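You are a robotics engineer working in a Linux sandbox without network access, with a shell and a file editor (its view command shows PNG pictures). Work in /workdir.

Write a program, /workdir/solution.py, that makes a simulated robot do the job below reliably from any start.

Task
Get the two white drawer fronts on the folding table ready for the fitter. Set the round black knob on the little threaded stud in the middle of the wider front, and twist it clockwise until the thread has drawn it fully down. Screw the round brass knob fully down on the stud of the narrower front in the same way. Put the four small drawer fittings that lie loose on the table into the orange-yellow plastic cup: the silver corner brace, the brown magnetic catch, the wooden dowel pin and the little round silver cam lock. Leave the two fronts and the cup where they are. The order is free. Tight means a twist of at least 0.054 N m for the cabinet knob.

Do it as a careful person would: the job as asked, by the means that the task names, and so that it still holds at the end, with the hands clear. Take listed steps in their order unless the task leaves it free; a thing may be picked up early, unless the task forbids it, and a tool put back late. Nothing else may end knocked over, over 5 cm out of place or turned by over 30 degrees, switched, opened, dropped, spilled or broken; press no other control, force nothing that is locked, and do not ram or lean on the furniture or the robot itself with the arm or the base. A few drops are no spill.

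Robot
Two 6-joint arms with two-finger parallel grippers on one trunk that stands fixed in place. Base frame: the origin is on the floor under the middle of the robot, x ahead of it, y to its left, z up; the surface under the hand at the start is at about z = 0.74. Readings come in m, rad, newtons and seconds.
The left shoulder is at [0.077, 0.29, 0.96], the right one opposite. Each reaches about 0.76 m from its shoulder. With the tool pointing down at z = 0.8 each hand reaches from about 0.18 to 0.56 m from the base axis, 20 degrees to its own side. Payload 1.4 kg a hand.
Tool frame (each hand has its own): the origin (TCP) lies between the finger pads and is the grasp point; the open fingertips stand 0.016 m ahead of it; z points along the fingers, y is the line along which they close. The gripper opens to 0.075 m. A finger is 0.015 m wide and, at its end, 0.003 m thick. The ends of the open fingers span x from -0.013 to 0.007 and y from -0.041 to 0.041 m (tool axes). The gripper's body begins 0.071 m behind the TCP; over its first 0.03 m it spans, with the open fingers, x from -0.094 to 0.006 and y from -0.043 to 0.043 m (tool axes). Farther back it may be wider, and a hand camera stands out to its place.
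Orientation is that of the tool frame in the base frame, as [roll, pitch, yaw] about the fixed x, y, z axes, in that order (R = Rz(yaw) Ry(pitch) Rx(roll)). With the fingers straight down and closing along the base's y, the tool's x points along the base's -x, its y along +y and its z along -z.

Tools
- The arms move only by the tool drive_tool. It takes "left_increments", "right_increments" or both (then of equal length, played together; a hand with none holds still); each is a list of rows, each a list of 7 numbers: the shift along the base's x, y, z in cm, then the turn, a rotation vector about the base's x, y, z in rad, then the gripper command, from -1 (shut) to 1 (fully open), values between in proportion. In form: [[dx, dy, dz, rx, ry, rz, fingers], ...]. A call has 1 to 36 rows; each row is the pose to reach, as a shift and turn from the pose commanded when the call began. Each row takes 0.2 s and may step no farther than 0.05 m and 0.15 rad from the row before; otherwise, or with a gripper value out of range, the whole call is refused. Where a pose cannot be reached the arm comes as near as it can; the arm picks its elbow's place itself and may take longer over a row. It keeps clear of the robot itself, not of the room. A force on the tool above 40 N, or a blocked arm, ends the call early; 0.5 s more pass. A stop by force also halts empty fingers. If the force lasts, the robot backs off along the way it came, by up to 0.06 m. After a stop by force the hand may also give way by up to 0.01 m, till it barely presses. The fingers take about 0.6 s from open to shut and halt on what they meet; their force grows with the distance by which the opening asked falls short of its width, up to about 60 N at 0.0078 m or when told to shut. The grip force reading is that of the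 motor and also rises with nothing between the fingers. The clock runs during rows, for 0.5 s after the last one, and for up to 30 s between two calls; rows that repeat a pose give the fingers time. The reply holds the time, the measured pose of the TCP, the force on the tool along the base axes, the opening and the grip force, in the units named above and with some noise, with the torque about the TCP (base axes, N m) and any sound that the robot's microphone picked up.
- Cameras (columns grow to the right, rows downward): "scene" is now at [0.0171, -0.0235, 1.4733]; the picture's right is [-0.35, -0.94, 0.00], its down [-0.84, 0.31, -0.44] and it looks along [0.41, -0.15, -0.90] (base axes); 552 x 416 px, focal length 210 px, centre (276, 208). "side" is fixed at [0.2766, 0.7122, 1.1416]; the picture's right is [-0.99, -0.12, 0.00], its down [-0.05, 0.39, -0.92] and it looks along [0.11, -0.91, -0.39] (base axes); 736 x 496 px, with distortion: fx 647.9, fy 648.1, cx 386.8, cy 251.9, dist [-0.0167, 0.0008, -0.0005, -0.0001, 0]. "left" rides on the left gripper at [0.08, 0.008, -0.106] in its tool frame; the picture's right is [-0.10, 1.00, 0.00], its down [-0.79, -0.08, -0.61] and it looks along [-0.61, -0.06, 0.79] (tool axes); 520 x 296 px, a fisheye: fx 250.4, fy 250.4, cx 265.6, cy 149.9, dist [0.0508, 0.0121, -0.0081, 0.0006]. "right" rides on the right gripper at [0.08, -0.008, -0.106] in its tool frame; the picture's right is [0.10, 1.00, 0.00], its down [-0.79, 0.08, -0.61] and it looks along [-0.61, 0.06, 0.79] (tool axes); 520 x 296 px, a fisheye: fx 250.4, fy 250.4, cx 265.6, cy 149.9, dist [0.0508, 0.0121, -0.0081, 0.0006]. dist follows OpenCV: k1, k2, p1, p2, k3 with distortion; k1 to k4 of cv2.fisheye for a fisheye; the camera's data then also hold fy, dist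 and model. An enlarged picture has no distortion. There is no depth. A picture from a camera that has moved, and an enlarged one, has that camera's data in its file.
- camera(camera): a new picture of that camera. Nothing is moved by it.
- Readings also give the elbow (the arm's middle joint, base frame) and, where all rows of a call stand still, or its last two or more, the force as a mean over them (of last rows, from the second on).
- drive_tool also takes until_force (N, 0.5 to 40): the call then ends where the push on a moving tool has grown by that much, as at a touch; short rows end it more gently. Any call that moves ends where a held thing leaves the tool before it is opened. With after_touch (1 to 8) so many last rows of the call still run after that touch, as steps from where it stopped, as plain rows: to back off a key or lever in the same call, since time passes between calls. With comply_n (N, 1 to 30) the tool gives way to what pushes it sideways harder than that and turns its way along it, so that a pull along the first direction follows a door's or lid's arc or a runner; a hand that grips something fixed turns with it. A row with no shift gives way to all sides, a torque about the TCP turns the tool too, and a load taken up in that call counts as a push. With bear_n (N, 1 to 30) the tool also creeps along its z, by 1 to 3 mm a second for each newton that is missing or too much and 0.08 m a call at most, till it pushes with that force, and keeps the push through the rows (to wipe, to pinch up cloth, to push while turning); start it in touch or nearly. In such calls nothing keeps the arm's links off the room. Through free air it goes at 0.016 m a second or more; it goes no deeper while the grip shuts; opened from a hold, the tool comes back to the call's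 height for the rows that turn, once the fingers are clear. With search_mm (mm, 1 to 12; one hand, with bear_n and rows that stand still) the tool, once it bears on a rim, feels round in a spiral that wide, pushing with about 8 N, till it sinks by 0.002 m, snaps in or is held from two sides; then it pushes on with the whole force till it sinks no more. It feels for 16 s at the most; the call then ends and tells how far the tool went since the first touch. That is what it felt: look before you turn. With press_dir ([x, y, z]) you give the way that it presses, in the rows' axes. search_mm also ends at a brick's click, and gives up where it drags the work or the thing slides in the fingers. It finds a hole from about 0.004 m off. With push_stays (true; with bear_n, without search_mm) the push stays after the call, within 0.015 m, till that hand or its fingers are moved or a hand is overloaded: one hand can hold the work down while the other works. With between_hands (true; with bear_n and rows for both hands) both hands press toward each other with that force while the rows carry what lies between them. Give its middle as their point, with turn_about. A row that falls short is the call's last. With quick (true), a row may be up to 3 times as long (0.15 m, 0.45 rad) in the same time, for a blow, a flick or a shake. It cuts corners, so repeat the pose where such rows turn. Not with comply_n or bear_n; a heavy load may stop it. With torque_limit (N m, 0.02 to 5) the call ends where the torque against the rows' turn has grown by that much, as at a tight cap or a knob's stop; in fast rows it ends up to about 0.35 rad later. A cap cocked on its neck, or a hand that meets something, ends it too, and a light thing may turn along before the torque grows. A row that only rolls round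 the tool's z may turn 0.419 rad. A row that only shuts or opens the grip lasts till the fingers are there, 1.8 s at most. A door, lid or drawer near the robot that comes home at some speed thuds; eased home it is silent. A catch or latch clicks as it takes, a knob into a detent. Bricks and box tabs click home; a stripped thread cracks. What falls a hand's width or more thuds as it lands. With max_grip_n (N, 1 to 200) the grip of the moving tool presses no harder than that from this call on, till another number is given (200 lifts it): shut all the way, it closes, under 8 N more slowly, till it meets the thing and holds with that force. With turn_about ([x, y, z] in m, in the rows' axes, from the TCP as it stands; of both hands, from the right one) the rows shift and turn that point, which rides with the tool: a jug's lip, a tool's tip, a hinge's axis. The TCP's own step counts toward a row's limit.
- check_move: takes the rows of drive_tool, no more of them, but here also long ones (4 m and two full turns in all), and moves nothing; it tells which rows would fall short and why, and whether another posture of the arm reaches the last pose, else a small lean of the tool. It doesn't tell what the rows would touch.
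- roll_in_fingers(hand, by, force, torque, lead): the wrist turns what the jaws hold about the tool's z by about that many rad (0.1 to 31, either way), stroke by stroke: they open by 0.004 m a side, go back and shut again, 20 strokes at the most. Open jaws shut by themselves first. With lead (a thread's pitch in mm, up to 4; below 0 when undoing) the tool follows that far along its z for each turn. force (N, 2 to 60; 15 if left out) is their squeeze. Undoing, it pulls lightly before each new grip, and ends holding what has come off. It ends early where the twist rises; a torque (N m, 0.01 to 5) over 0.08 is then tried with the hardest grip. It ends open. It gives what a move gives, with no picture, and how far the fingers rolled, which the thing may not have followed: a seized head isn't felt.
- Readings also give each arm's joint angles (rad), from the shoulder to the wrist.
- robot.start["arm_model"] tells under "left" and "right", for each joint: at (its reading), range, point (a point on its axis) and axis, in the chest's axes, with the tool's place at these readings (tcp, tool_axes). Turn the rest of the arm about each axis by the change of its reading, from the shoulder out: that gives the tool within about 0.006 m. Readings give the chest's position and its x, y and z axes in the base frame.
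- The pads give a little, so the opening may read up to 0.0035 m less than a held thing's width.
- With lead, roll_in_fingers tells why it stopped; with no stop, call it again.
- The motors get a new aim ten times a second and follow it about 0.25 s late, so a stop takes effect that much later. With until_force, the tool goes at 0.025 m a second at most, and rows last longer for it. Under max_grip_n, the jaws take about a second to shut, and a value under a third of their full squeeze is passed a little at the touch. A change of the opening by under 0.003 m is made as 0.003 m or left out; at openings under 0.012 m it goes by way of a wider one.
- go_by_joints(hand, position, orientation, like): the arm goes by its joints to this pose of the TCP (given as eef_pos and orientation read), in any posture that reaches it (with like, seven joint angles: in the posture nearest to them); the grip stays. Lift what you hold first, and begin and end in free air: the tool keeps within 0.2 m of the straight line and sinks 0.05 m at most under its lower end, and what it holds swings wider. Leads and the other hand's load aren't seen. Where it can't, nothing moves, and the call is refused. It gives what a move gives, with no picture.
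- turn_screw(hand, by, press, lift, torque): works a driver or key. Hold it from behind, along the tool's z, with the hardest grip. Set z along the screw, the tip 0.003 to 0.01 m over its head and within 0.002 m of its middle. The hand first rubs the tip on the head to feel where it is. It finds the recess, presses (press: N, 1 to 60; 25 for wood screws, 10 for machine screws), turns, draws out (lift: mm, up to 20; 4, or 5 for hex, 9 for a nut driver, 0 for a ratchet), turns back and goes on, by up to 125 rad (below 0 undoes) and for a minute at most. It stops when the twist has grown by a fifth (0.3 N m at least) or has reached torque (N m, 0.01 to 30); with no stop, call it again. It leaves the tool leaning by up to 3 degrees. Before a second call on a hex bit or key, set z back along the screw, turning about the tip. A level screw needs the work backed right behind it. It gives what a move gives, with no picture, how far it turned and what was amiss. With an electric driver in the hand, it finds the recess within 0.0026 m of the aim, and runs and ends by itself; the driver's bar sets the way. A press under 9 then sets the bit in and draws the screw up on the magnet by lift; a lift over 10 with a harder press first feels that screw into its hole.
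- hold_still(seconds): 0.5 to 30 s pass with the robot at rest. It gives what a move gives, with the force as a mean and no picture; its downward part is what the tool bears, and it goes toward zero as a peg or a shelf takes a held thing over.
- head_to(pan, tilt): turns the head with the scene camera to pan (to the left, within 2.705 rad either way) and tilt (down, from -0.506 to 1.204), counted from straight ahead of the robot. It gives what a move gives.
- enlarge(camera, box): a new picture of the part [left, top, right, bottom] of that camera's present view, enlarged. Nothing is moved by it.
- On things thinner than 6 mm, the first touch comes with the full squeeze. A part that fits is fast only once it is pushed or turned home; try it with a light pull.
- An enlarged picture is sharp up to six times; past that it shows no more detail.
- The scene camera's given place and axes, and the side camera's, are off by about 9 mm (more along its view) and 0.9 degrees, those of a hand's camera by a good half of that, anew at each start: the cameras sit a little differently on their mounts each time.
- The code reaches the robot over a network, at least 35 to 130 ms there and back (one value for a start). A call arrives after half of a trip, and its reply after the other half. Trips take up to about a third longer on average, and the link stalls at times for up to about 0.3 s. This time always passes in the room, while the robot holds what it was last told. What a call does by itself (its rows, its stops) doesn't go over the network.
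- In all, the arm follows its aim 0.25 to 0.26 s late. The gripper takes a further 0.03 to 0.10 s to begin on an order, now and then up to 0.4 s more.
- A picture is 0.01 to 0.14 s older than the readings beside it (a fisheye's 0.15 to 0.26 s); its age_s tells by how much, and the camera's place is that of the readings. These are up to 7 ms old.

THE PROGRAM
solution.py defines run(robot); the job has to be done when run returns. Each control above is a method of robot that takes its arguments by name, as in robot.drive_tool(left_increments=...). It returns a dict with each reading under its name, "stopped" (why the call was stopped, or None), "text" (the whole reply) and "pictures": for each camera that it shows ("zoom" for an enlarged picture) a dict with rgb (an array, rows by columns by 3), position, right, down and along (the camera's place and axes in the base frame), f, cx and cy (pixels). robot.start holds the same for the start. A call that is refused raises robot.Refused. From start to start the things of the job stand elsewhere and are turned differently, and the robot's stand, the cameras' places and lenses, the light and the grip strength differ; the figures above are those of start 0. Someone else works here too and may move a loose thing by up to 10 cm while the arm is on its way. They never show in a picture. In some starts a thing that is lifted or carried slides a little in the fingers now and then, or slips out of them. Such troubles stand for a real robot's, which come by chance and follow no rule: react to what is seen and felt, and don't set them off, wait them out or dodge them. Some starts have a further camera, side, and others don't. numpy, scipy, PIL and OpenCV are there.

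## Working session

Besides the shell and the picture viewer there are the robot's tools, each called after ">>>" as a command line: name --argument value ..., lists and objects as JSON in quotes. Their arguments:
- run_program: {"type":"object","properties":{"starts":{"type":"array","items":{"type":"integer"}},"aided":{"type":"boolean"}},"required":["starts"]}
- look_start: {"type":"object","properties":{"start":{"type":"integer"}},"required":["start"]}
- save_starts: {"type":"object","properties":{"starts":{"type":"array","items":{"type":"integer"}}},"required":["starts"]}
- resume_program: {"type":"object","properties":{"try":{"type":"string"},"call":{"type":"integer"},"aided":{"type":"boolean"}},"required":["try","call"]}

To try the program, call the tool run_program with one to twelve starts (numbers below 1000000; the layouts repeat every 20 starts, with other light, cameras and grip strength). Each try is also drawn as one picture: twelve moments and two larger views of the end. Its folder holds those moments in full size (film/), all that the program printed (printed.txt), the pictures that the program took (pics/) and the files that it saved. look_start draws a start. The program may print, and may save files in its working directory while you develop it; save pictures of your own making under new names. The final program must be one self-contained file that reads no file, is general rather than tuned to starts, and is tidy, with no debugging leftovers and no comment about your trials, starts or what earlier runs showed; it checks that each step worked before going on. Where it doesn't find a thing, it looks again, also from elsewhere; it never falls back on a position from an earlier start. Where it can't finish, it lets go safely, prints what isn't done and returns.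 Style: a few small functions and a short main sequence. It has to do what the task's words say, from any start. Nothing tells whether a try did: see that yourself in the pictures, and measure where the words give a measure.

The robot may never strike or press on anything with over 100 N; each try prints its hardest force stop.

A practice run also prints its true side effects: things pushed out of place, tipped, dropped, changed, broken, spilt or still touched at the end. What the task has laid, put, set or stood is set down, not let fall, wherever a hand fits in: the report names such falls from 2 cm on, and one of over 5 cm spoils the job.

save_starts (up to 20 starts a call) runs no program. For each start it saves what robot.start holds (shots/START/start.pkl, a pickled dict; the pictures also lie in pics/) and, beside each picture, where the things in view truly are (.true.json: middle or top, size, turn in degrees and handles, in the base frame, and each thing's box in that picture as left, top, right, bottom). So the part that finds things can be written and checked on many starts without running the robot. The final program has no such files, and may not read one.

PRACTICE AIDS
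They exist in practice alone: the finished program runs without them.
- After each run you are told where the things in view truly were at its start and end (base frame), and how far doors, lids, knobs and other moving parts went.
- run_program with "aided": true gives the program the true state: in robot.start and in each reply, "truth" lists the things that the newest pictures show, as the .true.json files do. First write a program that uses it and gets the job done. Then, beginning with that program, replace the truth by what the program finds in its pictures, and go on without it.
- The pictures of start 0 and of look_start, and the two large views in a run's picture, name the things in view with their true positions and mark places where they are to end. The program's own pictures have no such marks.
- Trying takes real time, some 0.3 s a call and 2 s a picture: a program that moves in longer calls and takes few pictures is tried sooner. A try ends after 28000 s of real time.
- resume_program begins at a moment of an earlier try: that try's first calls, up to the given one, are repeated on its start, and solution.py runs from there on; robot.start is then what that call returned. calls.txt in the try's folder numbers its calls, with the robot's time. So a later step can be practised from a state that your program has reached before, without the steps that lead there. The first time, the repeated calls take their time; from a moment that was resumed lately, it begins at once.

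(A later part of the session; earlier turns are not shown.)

```bash
cd /workdir; cat mk.sh; ls; ls src; wc -l src/*.py; cat src/a_core.py
```

```text
#!/bin/bash
# mk.sh [final | extra.py]
cd /workdir/src
if [ "$1" = final ]; then cat a_core.py b_arm.py c_see.py d_plan.py e_job.py | grep -v '#dev$' > ../solution.py
else cat a_core.py b_arm.py c_see.py d_plan.py dev_log.py e_job.py $1 > ../solution.py; fi
python3 -m py_compile ../solution.py && wc -l ../solution.py
__pycache__
base.py
fit1.py
fit2.py
fit3.py
kin.py
ld.py
mk.sh
mont.py
pics
runs
shots
solution.py
src
start0
t_det.py
t_dim.py
t_dim2.py
t_plan.py
tab.py
a_core.py
b_arm.py
c_see.py
d_plan.py
dev_data.py
dev_knob.py
dev_knob2.py
dev_log.py
e_job.py
  198 src/a_core.py
  211 src/b_arm.py
  215 src/c_see.py
   76 src/d_plan.py
   33 src/dev_data.py
   32 src/dev_knob.py
   25 src/dev_knob2.py
   33 src/dev_log.py
  248 src/e_job.py
 1071 total
"""Put four drawer fittings into the cup and screw two knobs onto their drawer fronts."""
import copy
from dataclasses import dataclass, replace
from itertools import product

import cv2
import numpy as np
from scipy import ndimage
from scipy.optimize import least_squares
from scipy.spatial.transform import Rotation

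TABLE = 0.74
FACE = TABLE + 0.019                       # top of a drawer front
SIZES = {"wide front": (0.28, 0.17, 0.019), "narrow front": (0.28, 0.12, 0.019), "cup": (0.108, 0.108, 0.061),
         "black knob": (0.032, 0.032, 0.029), "brass knob": (0.032, 0.032, 0.029),
         "catch": (0.044, 0.016, 0.013), "dowel": (0.04, 0.0095, 0.01), "cam lock": (0.015, 0.015, 0.012),
         "brace": (0.04, 0.016, 0.024), "stud": (0.004, 0.004, 0.0085)}
FITTINGS = ("catch", "dowel", "cam lock", "brace")
FRONT_OF = {"black knob": "wide front", "brass knob": "narrow front"}
CUP_FLOOR_RADIUS = 0.037
BEVELS = np.array([0.0018, 0.0018, 0.0003])  # by how much a front's flat face is smaller than the front
UP = np.array([0.0, 0.0, 1.0])
DOWN = np.diag([-1.0, 1.0, -1.0])          # tool axes with the fingers straight down
FULL_OPENING = 0.075
TIP = np.array([0.006, 0.0, 0.016])        # the fingertips' corner on the camera's side (tool frame)
WIDE_BOX = [80, 0, 440, 230]               # parts of a hand camera's view
LOOK_BOX = [156, 0, 376, 200]
NEAR_BOX = [186, 50, 346, 210]


class Trouble(Exception):
    """A step did not work."""


# ---------------------------------------------------------------- geometry

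def turn(vector):
    return cv2.Rodrigues(np.array(vector, float))[0]


def turn_vector(matrix):
    return Rotation.from_matrix(matrix).as_rotvec()


def norm(vectors):
    return np.linalg.norm(vectors, axis=-1)


def unit(vectors):
    return vectors / norm(vectors)[..., None]


def at_height(point, z):
    return np.array([point[0], point[1], z])


def twist_about(pivot, point):
    """Shift and turn at a point for small turns about the base axes through a pivot."""
    return np.vstack([np.cross(np.eye(3), point - pivot).T, np.eye(3)])


class View:
    """An enlarged (pinhole) picture with the pose of its camera."""

    def __init__(self, picture):
        self.rgb = picture["rgb"].astype(np.float32)
        self.free = np.ones(self.rgb.shape[:2], np.uint8)      # not hidden by the hand
        self.f = picture["f"]
        self.centre = np.array([picture["cx"], picture["cy"]]) - 0.5
        self.place = np.array(picture["position"], float)
        self.axes = turn(turn_vector(np.column_stack([picture[k] for k in ("right", "down", "along")])))

    def nudge(self, twist):
        self.place, self.axes = self.place + twist[:3], turn(twist[3:]) @ self.axes

    def pixels(self, points, twist=np.zeros(6)):
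        local = (points - self.place - twist[:3]) @ turn(twist[3:]) @ self.axes
        return local[..., :2] / np.maximum(local[..., 2:], 1e-3) * self.f + self.centre

    def on_level(self, pixels, z):
        rays = np.insert((np.asarray(pixels) - self.centre) / self.f, 2, 1.0, axis=-1) @ self.axes.T
        return self.place + rays * (z - self.place[2]) / rays[..., 2:]


def sample(image, pixels):
    return ndimage.map_coordinates(image, [pixels[..., 1], pixels[..., 0]], order=1, output=np.float32)


def peak_offsets(response, offsets):
    """Where each row of a response peaks, to a fraction of a step, and how high."""
    rows, k = np.arange(len(response)), response[:, 1:-1].argmax(1) + 1
    before, top, after = (response[rows, k + i] for i in (-1, 0, 1))
    fraction = np.clip(0.5 * (before - after) / np.minimum(before - 2 * top + after, -1e-9), -1, 1)
    return offsets[k] + fraction * (offsets[1] - offsets[0]), top


# ---------------------------------------------------------------- the fronts as landmarks

@dataclass
class Thing:
    """Something on the table: the middle of its underside, and the direction of its length."""
    name: str
    place: np.ndarray
    yaw: float = 0.0

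    @property
    def size(self):
        return np.array(SIZES[self.name])

    def shifted(self, change):
        return Thing(self.name, self.place + [change[0], change[1], 0], self.yaw + change[2])

    def to_world(self, points):
        return points @ turn(self.yaw * UP).T + self.place

    def overlaps(self, other):
        if other.name == "cup":
            return norm((self.place - other.place)[:2]) < CUP_FLOOR_RADIUS + 0.005
        return other.distance(self.place) < 0.003

    def distance(self, points):
        """From points to the thing's box, or to the cup's wall."""
        local = (points - self.place) @ turn(self.yaw * UP)
        if self.name != "cup":
            return norm(np.maximum(abs(local - self.size * UP / 2) - self.size / 2, 0))
        wall = np.array([self.size[0] / 2 - CUP_FLOOR_RADIUS, self.size[2]])
        section = np.stack([norm(local[..., :2]) - CUP_FLOOR_RADIUS, local[..., 2]], -1)
        return norm(section - np.clip(section @ wall / (wall @ wall), 0, 1)[..., None] * wall)


def rim(fronts):
    """Points along the edges of the fronts' faces, and the edges' directions (anticlockwise)."""
    unit_corners = np.array([[-0.5, -0.5, 1], [0.5, -0.5, 1], [0.5, 0.5, 1], [-0.5, 0.5, 1]])
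    corners = np.array([front.to_world(unit_corners * (front.size - BEVELS)) for front in fronts])
    sides = (np.roll(corners, -1, 1) - corners).reshape(-1, 1, 3)
    points = corners.reshape(-1, 1, 3) + np.linspace(0.04, 0.96, 40)[:, None] * sides
    return points.reshape(-1, 3), np.repeat(unit(sides[:, 0]), 40, 0)


def white_edges(view, points, directions, reach, twist):
    """Where the white face ends near these rim points: pixels, outward normals and which were seen."""
    pixels = view.pixels(points, twist)
    along = unit(view.pixels(points + 1e-3 * directions, twist) - pixels)
    normals = np.column_stack([-along[:, 1], along[:, 0]])
    offsets = np.arange(-reach - 3, reach + 3.1, 0.5)
    lines = pixels[:, None] + offsets[:, None] * normals[:, None]
    white = sample(view.rgb.min(2), lines)
    free = ndimage.minimum_filter1d(sample(view.free, lines), 13, axis=1) > 0.99
    drop = -ndimage.gaussian_filter1d(white, 1.6, axis=1, order=1) * free
    shifts, heights = peak_offsets((drop * white / (white.max(1)[:, None] + 1) ** 2)[:, 5:-5], offsets[5:-5])
    return pixels + shifts[:, None] * normals, normals, (heights > 0.012) & free[:, len(offsets) // 2]


def fit_fronts(view, fronts, camera_play, front_play, reach=36):
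    """Move the camera and the fronts, each within its play (m, rad), till the edges agree with the picture.

    Gives the camera's twist, its covariance and the fronts as moved."""
    spread = np.concatenate([np.repeat(camera_play, 3), np.tile(np.repeat(front_play, [2, 1]), len(fronts))])
    changes = np.zeros(len(spread))

    def moved(trial):
        return [front.shifted(change) for front, change in zip(fronts, trial[6:].reshape(-1, 3))]

    def misfit(trial):
        gaps = ((view.pixels(rim(moved(trial))[0], trial[:6]) - edges) * normals).sum(1)
        return np.append(gaps[seen], trial / spread)

    for search in np.geomspace(reach, 3, 6):
        edges, normals, seen = white_edges(view, *rim(moved(changes)), search, changes[:6])
        fit = least_squares(misfit, changes, loss="cauchy", f_scale=max(search / 6, 0.7), x_scale=spread, xtol=1e-4)
        changes = fit.x
    in_sight = (sample(view.free, view.pixels(rim(moved(changes))[0], changes[:6])) > 0.99).sum()
    if (abs(fit.fun[:seen.sum()]) < 1.2).sum() < max(0.65 * in_sight, 20):
        raise Trouble("the front's edges are not where they were")
    return changes[:6], np.linalg.inv(fit.jac.T @ fit.jac + np.diag(spread ** -2.0))[:6, :6], moved(changes)


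def fingertip_pixels(view, expected):
    """The two dark fingertips against a white front, near where they are expected."""
    grey, tips = view.rgb.mean(2), []
    across = unit(expected[1] - expected[0])
    ahead = np.array([across[1], -across[0]])
    steps = np.arange(-60, 60, 0.25)
    for guess in expected:
        grid = guess + steps[:, None, None] * ahead + steps[None, :, None] * across
        patch = sample(grey, np.clip(grid, 0, len(grey) - 1))
        dark, light = np.percentile(patch, [3, 75])
        labels, _ = ndimage.label(patch < (dark + light) / 2)
        if dark > 0.6 * light or not labels[0].any():
            raise Trouble("the fingertips do not stand out")
        finger = labels == np.bincount(labels[0][labels[0] > 0]).argmax()
        end = np.nonzero(finger.any(1))[0].max()
        if not 30 < end < len(steps) - 5 or finger[end - 24].sum() > 120:
            raise Trouble("the fingertips do not stand out")
        tips.append(guess + steps[end] * ahead + steps[finger[end - 24]].mean() * across)
    return np.array(tips)
```

```bash
cd /workdir; cat src/b_arm.py
```

```text
# ---------------------------------------------------------------- an arm

HOME_ANGLES = np.array([0.3, 0.7, 0.0, 1.5, 0.8, 1.57, 0.0])
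STICK = np.array([0.0025, 0.01, 0.0, 0.0048, 0.003, 0.005, 0.005])     # each joint's lag under its friction
CRUISE = TABLE + 0.125
HOVER = 0.07                               # height above a grasp from which the hand camera looks
GRASP_ROOM = 0.026
CUP_ENTRY = 0.07
LONGEST_SPAN = 0.508
KNOB_GRIP = 0.03                           # the TCP above the foot of a held knob
STUD_HEIGHT = 0.008
LEAD = 0.004 / (2 * np.pi)                 # the thread draws the knob down by this for each radian


class Arm:
    """One arm. Poses are true ones: the readings plus the errors learnt from the hand camera."""

    def __init__(self, robot, side):
        self.robot, self.side, self.reading = robot, side, robot.start
        self.model = {key: np.array(value, float) for key, value in robot.start["arm_model"][side].items()}
        self.model["axis"] /= np.maximum(norm(self.model["axis"]), 0.5)[:, None]
        self.model["tool_axes"] = turn(turn_vector(self.model["tool_axes"].T))
        self.chest = np.array(robot.start["chest position"])
        self.foot = self.chest + self.model["point"][0]
        self.opening = FULL_OPENING
        self.calibrated = False
        self.lead = np.zeros(7)            # how far each joint's aim lies ahead of it
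        self.mount = np.zeros(3)           # shift of the camera on the hand (tool frame)
        self.errors = np.zeros(16)         # joint offsets, shift and turn of the foot, turn of the camera
        self.doubt = np.diag(np.repeat([0.025, 0.04, 0.02, 0.006, 0.005], [4, 3, 3, 3, 3]) ** 2)

    def read(self, name):
        return np.array(self.reading[f"{self.side}_{name}"], float)

    def kinematics(self, angles):
        """Tool position, tool axes and Jacobian at these joint angles."""
        axes, origin, hinges, pivots = np.eye(3), self.chest, [], []
        for hinge, pivot, change in zip(self.model["axis"], self.model["point"], angles - self.model["at"]):
            hinges.append(axes @ hinge)
            pivots.append(axes @ pivot + origin)
            axes = axes @ turn(hinge * change)
            origin = pivots[-1] - axes @ pivot
        tcp = axes @ self.model["tcp"] + origin
        return tcp, axes @ self.model["tool_axes"], np.hstack([np.cross(hinges, tcp - pivots), hinges]).T

    def error_map(self, tcp, axes, jacobian, point, camera=False):
        """How the errors shift and turn a point of the hand."""
        joints = np.vstack([jacobian[:3] + np.cross(jacobian[3:].T, point - tcp).T, jacobian[3:]])
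        on_mount = twist_about(tcp + axes @ TIP, point) @ axes
        return np.hstack([joints, np.eye(6, 3), twist_about(self.foot, point), camera * on_mount])

    def errors_at(self, point, camera=False):
        return self.error_map(*self.kinematics(self.read("joint angles")), point, camera)

    def pose(self):
        tcp = self.read("eef_pos")
        twist = self.errors_at(tcp) @ self.errors
        return tcp + twist[:3], turn(twist[3:]) @ Rotation.from_euler("xyz", self.read("orientation")).as_matrix()

    def angles_for(self, tcp, axes, start=None, spare=0.0):
        """Joint angles that reach a pose, with this share of room to spare; None if there are none."""
        room = np.array([0.05, 0.05, 0.0, 0.36, 0.02, 0.05, 0.03]) + spare * np.array([1, 1, 0, 2, 1, 1, 1]) / 10
        low, high = self.model["range"][:, 0] + room, self.model["range"][:, 1] - room
        angles, weights = HOME_ANGLES if start is None else start, np.repeat([1.0, 0.2], 3)
        for _ in range(16):
            at, now, jacobian = self.kinematics(angles)
            twist = self.error_map(at, now, jacobian, at) @ self.errors
            miss = np.append(tcp - at - twist[:3], turn_vector(turn(-twist[3:]) @ axes @ now.T)) * weights
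            if norm(miss) < 1e-4:
                return angles
            jacobian = jacobian * weights[:, None]
            step = jacobian.T @ np.linalg.solve(jacobian @ jacobian.T + 2e-5 * np.eye(6), miss)
            angles = np.clip(angles + np.clip(step, -0.6, 0.6), low, high)
        return None

    def span(self, tcp, axes):
        """From the shoulder to the wrist's first joint, for a hand that leans in the arm's plane."""
        wrist = tcp + axes @ [-0.044, 0, -0.2405] - self.foot
        lean = np.arccos(min(-axes[2, 2], 1))
        return np.hypot(norm(wrist[..., :2]) - 0.02 - 0.04 * np.cos(lean), wrist[..., 2] - 0.041 - 0.04 * np.sin(lean))

    def path_through(self, poses):
        path = [self.read("joint angles")]
        for tcp, axes in poses:
            path.append(self.angles_for(tcp, axes, path[-1]))
            if path[-1] is None:
                raise Trouble("out of reach")
        return path[1:]

    def drive(self, twists, **options):
        """Play shifts and turns, counted from the present aim. Gives why the call was stopped, or None."""
        grip = 2 * self.opening / FULL_OPENING - 1
        rows = [[*map(float, twist * np.repeat([100, 1], 3)), float(grip)] for twist in twists]
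        self.reading = self.robot.drive_tool(**{f"{self.side}_increments": rows}, **options)
        if self.reading["stopped"]:
            self.lead = np.zeros(7)
        return self.reading["stopped"]

    def follow(self, path, **options):
        """Go through joint angles, aiming each joint ahead by what its friction holds it back."""
        for piece in np.array_split(np.array([*path, path[-1]]), len(path) // 36 + 1):
            last = self.read("joint angles")
            tcp, axes, _ = self.kinematics(last + self.lead)
            twists = []
            for angles in piece:
                self.lead = np.clip(self.lead + np.clip(4 * (angles - last), -STICK, STICK), -STICK, STICK)
                at, now, _ = self.kinematics(angles + self.lead)
                twists.append(np.append(at - tcp, turn_vector(now @ axes.T)))
                last = angles
            if self.drive(twists, **options):
                break
        return self.reading["stopped"]

    def move(self, tcp, axes=None, stride=0.025, **options):
        """Go straight to a pose."""
        at, now = self.pose()
        turning = np.zeros(3) if axes is None else turn_vector(axes @ now.T)
        count = int(max(norm(tcp - at) / stride, norm(turning) / 0.1)) + 1
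        shares = np.arange(1, count + 1) / count
        return self.follow(self.path_through([(at + s * (tcp - at), turn(s * turning) @ now) for s in shares]),
                           **options)

    def travel(self, tcp, axes):
        """Go by the joints to a pose in free air."""
        start, goal = self.read("joint angles"), self.angles_for(tcp, axes)
        if goal is None:
            raise Trouble("out of reach")
        speed = np.max([abs(self.kinematics(angles)[2] @ (goal - start)).reshape(2, 3) for angles in (start, goal)], 0)
        count = int((norm(speed) / [0.035, 0.11]).max()) + 2
        if self.follow(np.linspace(start, goal, count)[1:]):
            raise Trouble(self.reading["stopped"])

    def settle(self, tcp, axes, within=0.0005):
        """Reach a pose exactly, each joint arriving the way it turns when the hand sinks."""
        self.move(tcp, axes)
        goal = self.path_through([(tcp, axes)])[0]
        rising = np.linalg.pinv(self.kinematics(goal)[2])[:, 2]
        back = np.where(rising < -0.15, -1, 1) * (STICK + 0.006) * (STICK > 0)
        for _ in range(4):
            self.follow([goal + share * back for share in (0.6, 1, 1, 0.6, 0.3, 0.1, 0)])
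            at, now = self.pose()
            if norm(at - tcp) < within and norm(turn_vector(now @ axes.T)) < 15 * within:
                break

    def grip(self, opening, **options):
        self.opening = opening
        self.drive([np.zeros(6)] * 3, **options)
        return float(self.read("width"))

    def look(self, box=WIDE_BOX):
        """A picture from the hand camera, with its true pose and the hand masked out."""
        view = View(self.robot.enlarge(camera=self.side, box=box)["pictures"]["zoom"])
        tcp, axes = self.pose()
        view.nudge(self.errors_at(view.place, camera=True) @ self.errors + np.append(axes @ self.mount, [0, 0, 0]))
        half = self.read("width") / 2
        finger = np.array([[x, half + y, z] for xs, ys, z in (((0.009, -0.014), (-0.002, 0.006), 0.018),
                                                              ((0.012, -0.1), (-0.004, 0.036), -0.066))
                           for x in xs for y in ys])
        body = np.array([[x, y, z] for x in (0.015, -0.1) for y in (-0.08, 0.08) for z in (-0.06, -0.12)])
        for solid in (finger, finger * [1, -1, 1], body):
            cv2.fillConvexPoly(view.free, cv2.convexHull(view.pixels(tcp + solid @ axes.T).astype(np.int32)), 0)
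        return view

    def learn_mount(self):
        """Find the camera's place on the hand from the open fingertips, seen against a front."""
        view = self.look(NEAR_BOX)
        tcp, axes = self.pose()
        tips = tcp + (TIP + np.outer([-1, 1], [0, self.read("width") / 2 + 0.0014, 0])) @ axes.T
        seen = fingertip_pixels(view, view.pixels(tips))
        fit = least_squares(lambda shift: (view.pixels(tips - shift) - seen).ravel(), np.zeros(3), x_scale=0.001)
        if norm(fit.x) > 0.02 or abs(fit.fun).max() > 5:
            raise Trouble("the fingertips are not where they should be")
        self.mount = self.mount + axes.T @ fit.x

    def learn_errors(self, front, front_play=(0.001, 0.004), reach=36):
        """Look at a front and update the errors by it (a Kalman step). Gives the front as seen."""
        view = self.look()
        keep('calib', view, self.robot, q=self.read('joint angles'), front=(front.name, front.place, front.yaw))  #dev
        twist, noise, (front,) = fit_fronts(view, [front], (0.03, 0.08), front_play, reach)
        effect = self.errors_at(view.place, camera=True)
        play = 0.003 ** 2 * effect[:, :7] @ effect[:, :7].T + np.diag(np.repeat([0.0004, 0.002], 3) ** 2)
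        gain = self.doubt @ effect.T @ np.linalg.inv(effect @ self.doubt @ effect.T + noise + play)
        self.errors = self.errors + gain @ twist
        self.doubt = self.doubt - gain @ effect @ self.doubt
        rest = twist - effect @ gain @ twist
        log('   learn', mm(twist[:3]), dg(twist[3:]), 'rest', mm(rest[:3]), dg(rest[3:]))  #dev
        return Thing(front.name, view.place + (front.place - view.place - rest[:3]) @ turn(rest[3:]),
                     front.yaw - rest[5])

    def bearing(self, point):
        return np.arctan2(point[1] - self.foot[1], point[0] - self.foot[0])

    def facing(self, point, swing=0.0, lean=0.0):
        """Tool axes at a point: the fingers lean away from the shoulder and are swung about themselves."""
        return turn(self.bearing(point) * UP) @ turn([0, -lean, 0]) @ turn(swing * UP) @ DOWN

    def rise(self):
        """Lift the hand above everything on the table."""
        tcp, axes = self.pose()
        if tcp[2] < CRUISE - 0.01:
            above = [at_height(tcp + share * (self.foot - tcp), CRUISE) for share in (0, 0.03, 0.06, 0.1)]
            self.move(next((p for p in above if self.angles_for(p, axes, spare=0.3) is not None), above[-1]), axes)

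    def park(self):
        """Go up and aside, out of the head camera's view of the table."""
        rest = at_height(self.foot + [0.19, 0.17 * np.sign(self.foot[1]), 0], TABLE + 0.23)
        if norm(self.pose()[0] - rest) > 0.03:
            self.rise()
            self.travel(rest, DOWN)
```

```bash
cd /workdir; cat src/c_see.py src/d_plan.py
```

```text
# ---------------------------------------------------------------- finding things by their outlines

def block(xs, ys, zs):
    return np.array(list(product(xs, ys, zs))) / 1000


def lathe(*profile):
    """Points of a round body from (radius, height) pairs in mm."""
    angles = np.linspace(0, 2 * np.pi, 32, endpoint=False)
    return np.array([(r * np.cos(a), r * np.sin(a), z) for r, z in profile for a in angles]) / 1000


# Convex pieces, from the lowest to the highest.
SHAPES = {"catch": [block((-22, 22), (-6.5, 6.5), (0, 13))],
          "dowel": [lathe((4.7, -20), (4.7, 20))[:, ::-1] + 0.005 * UP],
          "brace": [block((-20, 20), (-8, 8), (0, 3)), block((-20, -17), (-8, 8), (0, 24))],
          "cam lock": [lathe((7.5, 12)), block((-5, 5), (-0.9, 0.9), (12,))],
          "black knob": [lathe((8, 0), (6, 5)), lathe((12, 18.5), (15.8, 21), (15.8, 25.5), (12, 28))],
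          "cup": [lathe((38, 0), (54, 61)), lathe((54, 61))],
          "stud": [lathe((1.9, 0), (1.9, 8.5))]}
SHAPES["brass knob"] = SHAPES["black knob"]
SHAPES.update({name: [block((-0.5, 0.5), (-0.5, 0.5), (1,)) * SIZES[name] * 1000] for name in FRONT_OF.values()})
# Ranges of brightness, red over green and green over blue, as logarithms against the surroundings.
TINTS = {"catch": ((-1.2, 0.7), (0.17, 0.8), (0.0, 0.6)), "dowel": ((-0.3, 1.3), (0.03, 0.3), (0.17, 0.8)),
         "brace": ((-0.7, 2.0), (-0.2, 0.08), (-0.3, 0.1)), "cam lock": ((-0.8, 1.2), (-0.2, 0.08), (-0.3, 0.1)),
         "black knob": ((-3.0, -0.2), (-0.3, 0.15), (-0.4, 0.15)), "brass knob": ((-1.0, 1.5), (0.0, 0.6), (0.5, 3.0)),
         "cup": ((-1.5, 1.0), (0.2, 1.2), (0.5, 3.0)), "stud": ((-2.0, 0.5), (-0.3, 0.3), (-0.3, 0.3))}
TINTS.update({name: ((0.1, 3.0), (-0.2, 0.2), (-0.25, 0.25)) for name in FRONT_OF.values()})


def close_up(view, point, half, scale):
    """The view turned to face a point, with so many pixels to each side and `scale` m to a pixel."""
    near = copy.copy(view)
    sight = unit(point - view.place)
    right = unit(np.cross(view.axes[:, 1], sight))
    near.axes = np.column_stack([right, np.cross(sight, right), sight])
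    near.f, near.centre = norm(point - view.place) / scale, np.array([half, half], float)
    lenses = [np.array([[v.f, 0, v.centre[0]], [0, v.f, v.centre[1]], [0, 0, 1]]) for v in (near, view)]
    warp, size = lenses[0] @ near.axes.T @ view.axes @ np.linalg.inv(lenses[1]), (2 * half + 1,) * 2
    near.rgb = cv2.warpPerspective(view.rgb, warp, size, flags=cv2.INTER_CUBIC, borderMode=cv2.BORDER_REPLICATE)
    near.free = cv2.warpPerspective(view.free, warp, size, flags=cv2.INTER_NEAREST)
    return near


def log_colours(view, blur):
    return cv2.GaussianBlur(np.log(np.maximum(view.rgb, 0) + 10), (0, 0), blur)


def edge_field(view):
    """Cosine and sine of twice the direction across each edge; short where there is no sharp edge."""
    logs = log_colours(view, 0.8)
    slopes = cv2.Sobel(logs, cv2.CV_32F, 1, 0) + 1j * cv2.Sobel(logs, cv2.CV_32F, 0, 1)
    power = (abs(slopes) ** 2).mean(2)
    field = (slopes ** 2).mean(2) / (power + 6 * np.median(power[view.free > 0]) + 0.012) * view.free
    return np.dstack([field.real, field.imag]).astype(np.float32)


def tints(logs):
    return np.dstack([logs.mean(2), logs[..., 0] - logs[..., 1], logs[..., 1] - logs[..., 2]])


def tint_fits(near, view, name, blur):
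    """Where a close-up has a thing's colour, measured against the usual colour of the whole view."""
    usual = np.median(tints(np.log(view.rgb[::8, ::8] + 10))[view.free[::8, ::8] > 0], 0)
    low, high = np.array(TINTS[name]).T + usual
    seen = tints(log_colours(near, blur))
    return ((seen > low) & (seen < high)).all(2) & (near.free > 0)


def outline(view, pieces):
    """Pixels a step apart on the visible outlines of convex pieces, their outward normals and their pieces."""
    rows = np.empty((0, 5))
    for number, piece in enumerate(pieces):
        hull = cv2.convexHull(view.pixels(piece).astype(np.float32))[:, 0].astype(float)
        sides = np.roll(hull, -1, 0) - hull
        outward = unit(sides[:, ::-1] * [1, -1])
        shown = (((rows[:, None, :2] - hull) * outward).sum(2) > 0.7).any(1)
        ends = np.cumsum(norm(sides))
        steps = np.arange(0, ends[-1] - 1e-6)
        k = np.searchsorted(ends, steps)
        pixels = hull[k] + unit(sides[k]) * (steps - ends[k] + norm(sides[k]))[:, None]
        rows = np.vstack([rows[shown], np.column_stack([pixels, outward[k], np.full(len(k), number)])])
    return rows[:, :2], rows[:, 2:4], rows[:, 4].astype(int)


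def match(view, thing, reach, yaws):
    """The best (score, thing) within reach of a thing's place, over these yaws."""
    middle = thing.place + thing.size * UP * 0.6
    scale = max(norm(middle - view.place) / view.f * 0.75, norm(thing.size) / 100)
    span, half = int(reach / scale) + 1, int(norm(thing.size) * 0.62 / scale) + 3
    near, best = close_up(view, middle, half + span, scale), (0.0, thing)
    if near.free.mean() < 0.1:
        return best
    allowed = tint_fits(near, view, thing.name, 0.002 / scale)[half:-half, half:-half]
    if not allowed.any():
        return best
    field = edge_field(near)
    for yaw in yaws:
        trial = replace(thing, yaw=yaw)
        pixels, normals, _ = outline(near, [trial.to_world(piece) for piece in SHAPES[thing.name]])
        pattern, doubled = np.zeros((2 * half + 1, 2 * half + 1, 2), np.float32), (normals @ [1, 1j]) ** 2
        columns, rows = np.clip(np.rint(pixels).astype(int) - span, 0, 2 * half).T
        np.add.at(pattern, (rows, columns), np.column_stack([doubled.real, doubled.imag]) / len(pixels))
        _, score, _, at = cv2.minMaxLoc(cv2.matchTemplate(field, pattern, cv2.TM_CCORR) * allowed)
        if score > best[0]:
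            best = score, replace(trial, place=thing.place + near.on_level(np.add(at, half), middle[2]) - middle)
    return best


def candidates(views, name, spots, reach):
    """(score, thing) for the best matches around these spots, best first."""
    step = 4 if name in FRONT_OF.values() else 12 if name in FITTINGS else 360
    yaws = np.radians(np.arange(0, 360 if name == "brace" else 180, step))

    def view_of(place):
        return min(views, key=lambda view: abs(view.pixels(place) / view.rgb.shape[1::-1] - 0.5).max())

    found = []
    for spot in spots:
        score, thing = match(view_of(spot), Thing(name, spot), reach, yaws)
        if score > 0.25:
            score, thing = match(view_of(thing.place), thing, reach / 8, yaws)
            finer = thing.yaw + np.radians(np.linspace(-step / 2, step / 2, 5) if step < 360 else [0])
            found.append(match(view_of(thing.place), thing, reach / 12, finer))
    return sorted(found, key=lambda pair: -pair[0])


def grid(middle, step, counts):
    offsets = product(*(np.arange(count) - (count - 1) / 2 for count in counts), [0])
    return middle + step * np.array(list(offsets))


def spot(view, thing, reach=0.02, least=0.45):
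    """The thing as a hand camera sees it, near where it is expected."""
    found = candidates([view], thing.name, grid(thing.place, 1.5 * reach, (3, 3)), reach)
    log('   spot', thing.name, [(round(s, 2), mm(t.place - thing.place)[:2], dg(t.yaw)) for s, t in found[:1]])  #dev
    if not found or found[0][0] < least:
        raise Trouble(f"the {thing.name} is not where it was")
    return found[0][1]


def fit_round(view, thing, axes, play):
    """Place and axes of a knob or the cup, fitted to its outline within a play (three shifts, two tilts).

    Both show less blue than what lies behind them."""
    shape = SHAPES[thing.name][:1] if thing.name == "cup" else SHAPES[thing.name]
    pivot = thing.size * UP * 0.8
    middle, play = thing.place + axes @ pivot, np.array(play)
    near = close_up(view, middle, 110, thing.size[0] / 140)

    def posed(change):
        turned = axes @ turn([change[3], change[4], 0])
        return middle + axes @ change[:3] - turned @ pivot, turned

    def pieces(change):
        place, turned = posed(change)
        return [piece @ turned.T + place for piece in shape]

    def misfit(change):
        extents = np.array([(near.pixels(piece) @ normals.T).max(0) for piece in pieces(change)])
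        gaps = extents[owners, np.arange(len(owners))] - (pixels * normals).sum(1) - shifts
        return np.append(gaps[seen] / 2, change / play)

    change = np.zeros(5)
    for reach in (14, 8, 5, 3):
        pixels, normals, owners = outline(near, pieces(change))
        offsets = np.arange(-reach - 3, reach + 3.1, 0.5)
        lines = pixels[:, None] + offsets[:, None] * normals[:, None]
        blue = sample(near.rgb[..., 2], lines)
        free = ndimage.minimum_filter1d(sample(near.free, lines), 9, axis=1) > 0.99
        rise = ndimage.gaussian_filter1d(np.sqrt(np.maximum(blue, 0) + 10), 2, axis=1, order=1) * free
        shifts, heights = peak_offsets(rise[:, 5:-5], offsets[5:-5])
        seen = (heights > 0.04) & free[:, len(offsets) // 2]
        fit = least_squares(misfit, change, loss="cauchy", f_scale=reach / 6, x_scale=play, xtol=1e-4)
        change = fit.x
    share = (abs(fit.fun[:-5]) < 1).sum() / max(free[:, len(offsets) // 2].sum(), 100)
    log('   round', thing.name, mm(change[:3]), dg(change[3:]), round(share, 2))  #dev
    if share < 0.5:
        raise Trouble(f"the {thing.name} does not look as it should")
    return posed(change)


def survey(robot, names, pan=0.0):
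    """Find the fronts, the cup and the named loose things with the head camera."""
    def enlarged(middle, half):
        middle = np.clip(middle, half, np.array(whole.rgb.shape[1::-1]) - half)
        box = [int(v) for v in (*(middle - half), *(middle + half))]
        return View(robot.enlarge(camera="scene", box=box)["pictures"]["zoom"])

    robot.head_to(pan=pan, tilt=1.05)
    whole = View(robot.start["pictures"]["scene"])
    view = enlarged(whole.centre, np.array([138, 104]))
    middle = view.on_level(view.centre, TABLE)
    fronts = [candidates([view], name, grid(middle, 0.16, (3, 5)), 0.09)[:1] for name in FRONT_OF.values()]
    log('fronts', [(round(s, 2), t.place, dg(t.yaw)) for f in fronts for s, t in f])  #dev
    keep('wide', view, robot)  #dev
    if not all(found and found[0][0] > 0.45 for found in fronts):
        raise Trouble("the fronts are not in sight")
    twist, _, fronts = fit_fronts(view, [found[0][1] for found in fronts], (0.007, 0.012), (0.02, 0.05), 8)
    middle = (fronts[0].place + fronts[1].place) / 2 + [0.04, 0, 0]
    centre = (view.pixels(middle) - view.centre) * whole.f / view.f + whole.centre
    tiles = [enlarged(centre + offset, np.array([70, 53])) for offset in product((-57, 57), (-40, 40))]
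    for tile in tiles:
        tile.nudge(twist)
        keep('tile', tile, robot)  #dev
    things = {front.name: front for front in fronts}
    for name in sorted(["cup", *names], key=list(SIZES).index):
        for score, thing in candidates(tiles, name, grid(middle, 0.09, (7, 9)), 0.05):
            if score > 0.5 and not any(thing.overlaps(other) for other in things.values()):
                things[name] = thing
                log('  found', name, round(score, 2), mm(thing.place[:2]), dg(thing.yaw))  #dev
                break
    return things


# ---------------------------------------------------------------- choosing poses

def hand_points(opening):
    """Points on the fingers, the gripper's body and the camera (tool frame)."""
    back, share, outer, side = np.array(list(product(np.linspace(0, 0.087, 13), np.linspace(0, 1, 6),
                                                     (0, 1), (-1, 1)))).T
    width = np.interp(back, [0, 0.05, 0.07, 0.087], [0.015, 0.05, 0.072, 0.1])
    fingers = np.column_stack([0.007 - share * width, side * (opening / 2 + outer * (0.003 + 0.22 * back)),
                               0.016 - back])
    body = list(product(np.linspace(-0.094, 0.006, 6), np.linspace(-0.048, 0.048, 7), (-0.075, -0.1)))
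    camera = np.array(list(product((-0.016, 0.016), (-0.024, 0, 0.024), (-0.03, 0)))) @ turn([0, -0.66, 0]).T
    return np.vstack([fingers, body, camera + [0.08, 0, -0.106]])


def clearance(points, things):
    """The least distance from points of the hand to the things, or from its camera to the table."""
    return min(points[-12:, 2].min() - TABLE, *(thing.distance(points).min() for thing in things))


def first_in_reach(choices, heights):
    """The cheapest (cost, arm, tcp, axes) that its arm reaches at all these heights above it."""
    for _, arm, tcp, axes in sorted(choices, key=lambda choice: choice[0]):
        if all(arm.span(tcp + h * UP, axes) < LONGEST_SPAN + 0.005
               and arm.angles_for(tcp + h * UP, axes, spare=0.6) is not None for h in heights):
            return arm, tcp, axes
    raise Trouble("out of reach")


def plan_grasp(arms, part, things):
    """Arm, TCP and axes to take a fitting across its width, with the fingertips on the table."""
    hand, choices = hand_points(part.size[1] + GRASP_ROOM), []
    others = [thing for thing in things.values() if thing.name != part.name]
    target = part.to_world(np.array([-0.012 if part.name == "brace" else 0, 0, 0]))
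    for arm, lean in product(arms, np.radians(np.arange(0, 51, 5))):
        is_round = part.size[0] == part.size[1]
        far = 2 * norm(part.place - arm.foot) + 10 * max(norm((things["cup"].place - arm.foot)[:2]) - 0.62, 0)
        for yaw in (arm.bearing(part.place) + np.linspace(-1.6, 1.6, 9) if is_round else
                    part.yaw + np.add.outer([0, np.pi], [0, -0.25, 0.25]).ravel()):
            axes = turn(yaw * UP) @ turn([0, -lean, 0]) @ DOWN
            ahead = turn(yaw * UP)[:, 0] * (0.007 * np.cos(lean) - 0.006 * np.sin(lean))
            tcp = target - ahead - axes @ TIP
            askew = abs(np.sin(yaw - arm.bearing(part.place))) / 5 if is_round else abs(np.sin(yaw - part.yaw)) * 2
            tight = max(0.01 - clearance(tcp + hand @ axes.T, others), 0)
            choices.append((lean + askew + 200 * tight + far, arm, tcp, axes))
    return first_in_reach(choices, (0, HOVER))


def plan_release(arm, held, cup, fronts):
    """TCP and axes that bring the held points (tool frame) low into the cup, clear of its wall."""
    hand, choices = np.vstack([held, hand_points(arm.read("width") + 0.01)]), []
    spots = np.vstack([grid(np.array([0, 0, z]), 0.007, (9, 9)) for z in (0.006, 0.012, 0.017, 0.028)])
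    spots = spots[norm(spots[:, :2]) < 0.03]
    for swing, lean in product(np.linspace(-0.9, 0.9, 7), np.radians(np.arange(16, 61, 4))):
        axes = arm.facing(cup.place, swing, lean)
        points = hand @ axes.T
        tcps = cup.place + spots - at_height(points[:len(held)].mean(0), points[:len(held), 2].min())
        near = np.maximum(arm.span(tcps, axes), arm.span(tcps + CUP_ENTRY * UP, axes)) < LONGEST_SPAN
        if near.any():
            tcps, lifts = tcps[near], spots[near, 2]
            room = np.min([thing.distance(tcps[:, None] + points).min(1) for thing in (cup, *fronts)], 0)
            room = np.minimum(room, tcps[:, 2] + points[-12:, 2].min() - TABLE)
            costs = 300 * np.maximum(0.008 - room, 0) + 20 * lifts + (lifts > 0.02) + 3 * norm(spots[near, :2])
            choices.append((costs.min() + (lean + abs(swing) / 2) / 3, arm, tcps[costs.argmin()], axes))
    return first_in_reach(choices, (0, CUP_ENTRY))[1:]


def swing_range(arm, stud):
    """The widest range of swings, from high to low, that the upright hand can go through on a stud."""
    swings = np.linspace(1.8, -1.8, 19)
    free = [arm.angles_for(stud + 0.04 * UP, arm.facing(stud, swing), spare=1) is not None for swing in swings]
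    runs, count = ndimage.label(free)
    if not count:
        return 0.0, 0.0
    return swings[runs == np.bincount(runs)[1:].argmax() + 1][[0, -1]]
```

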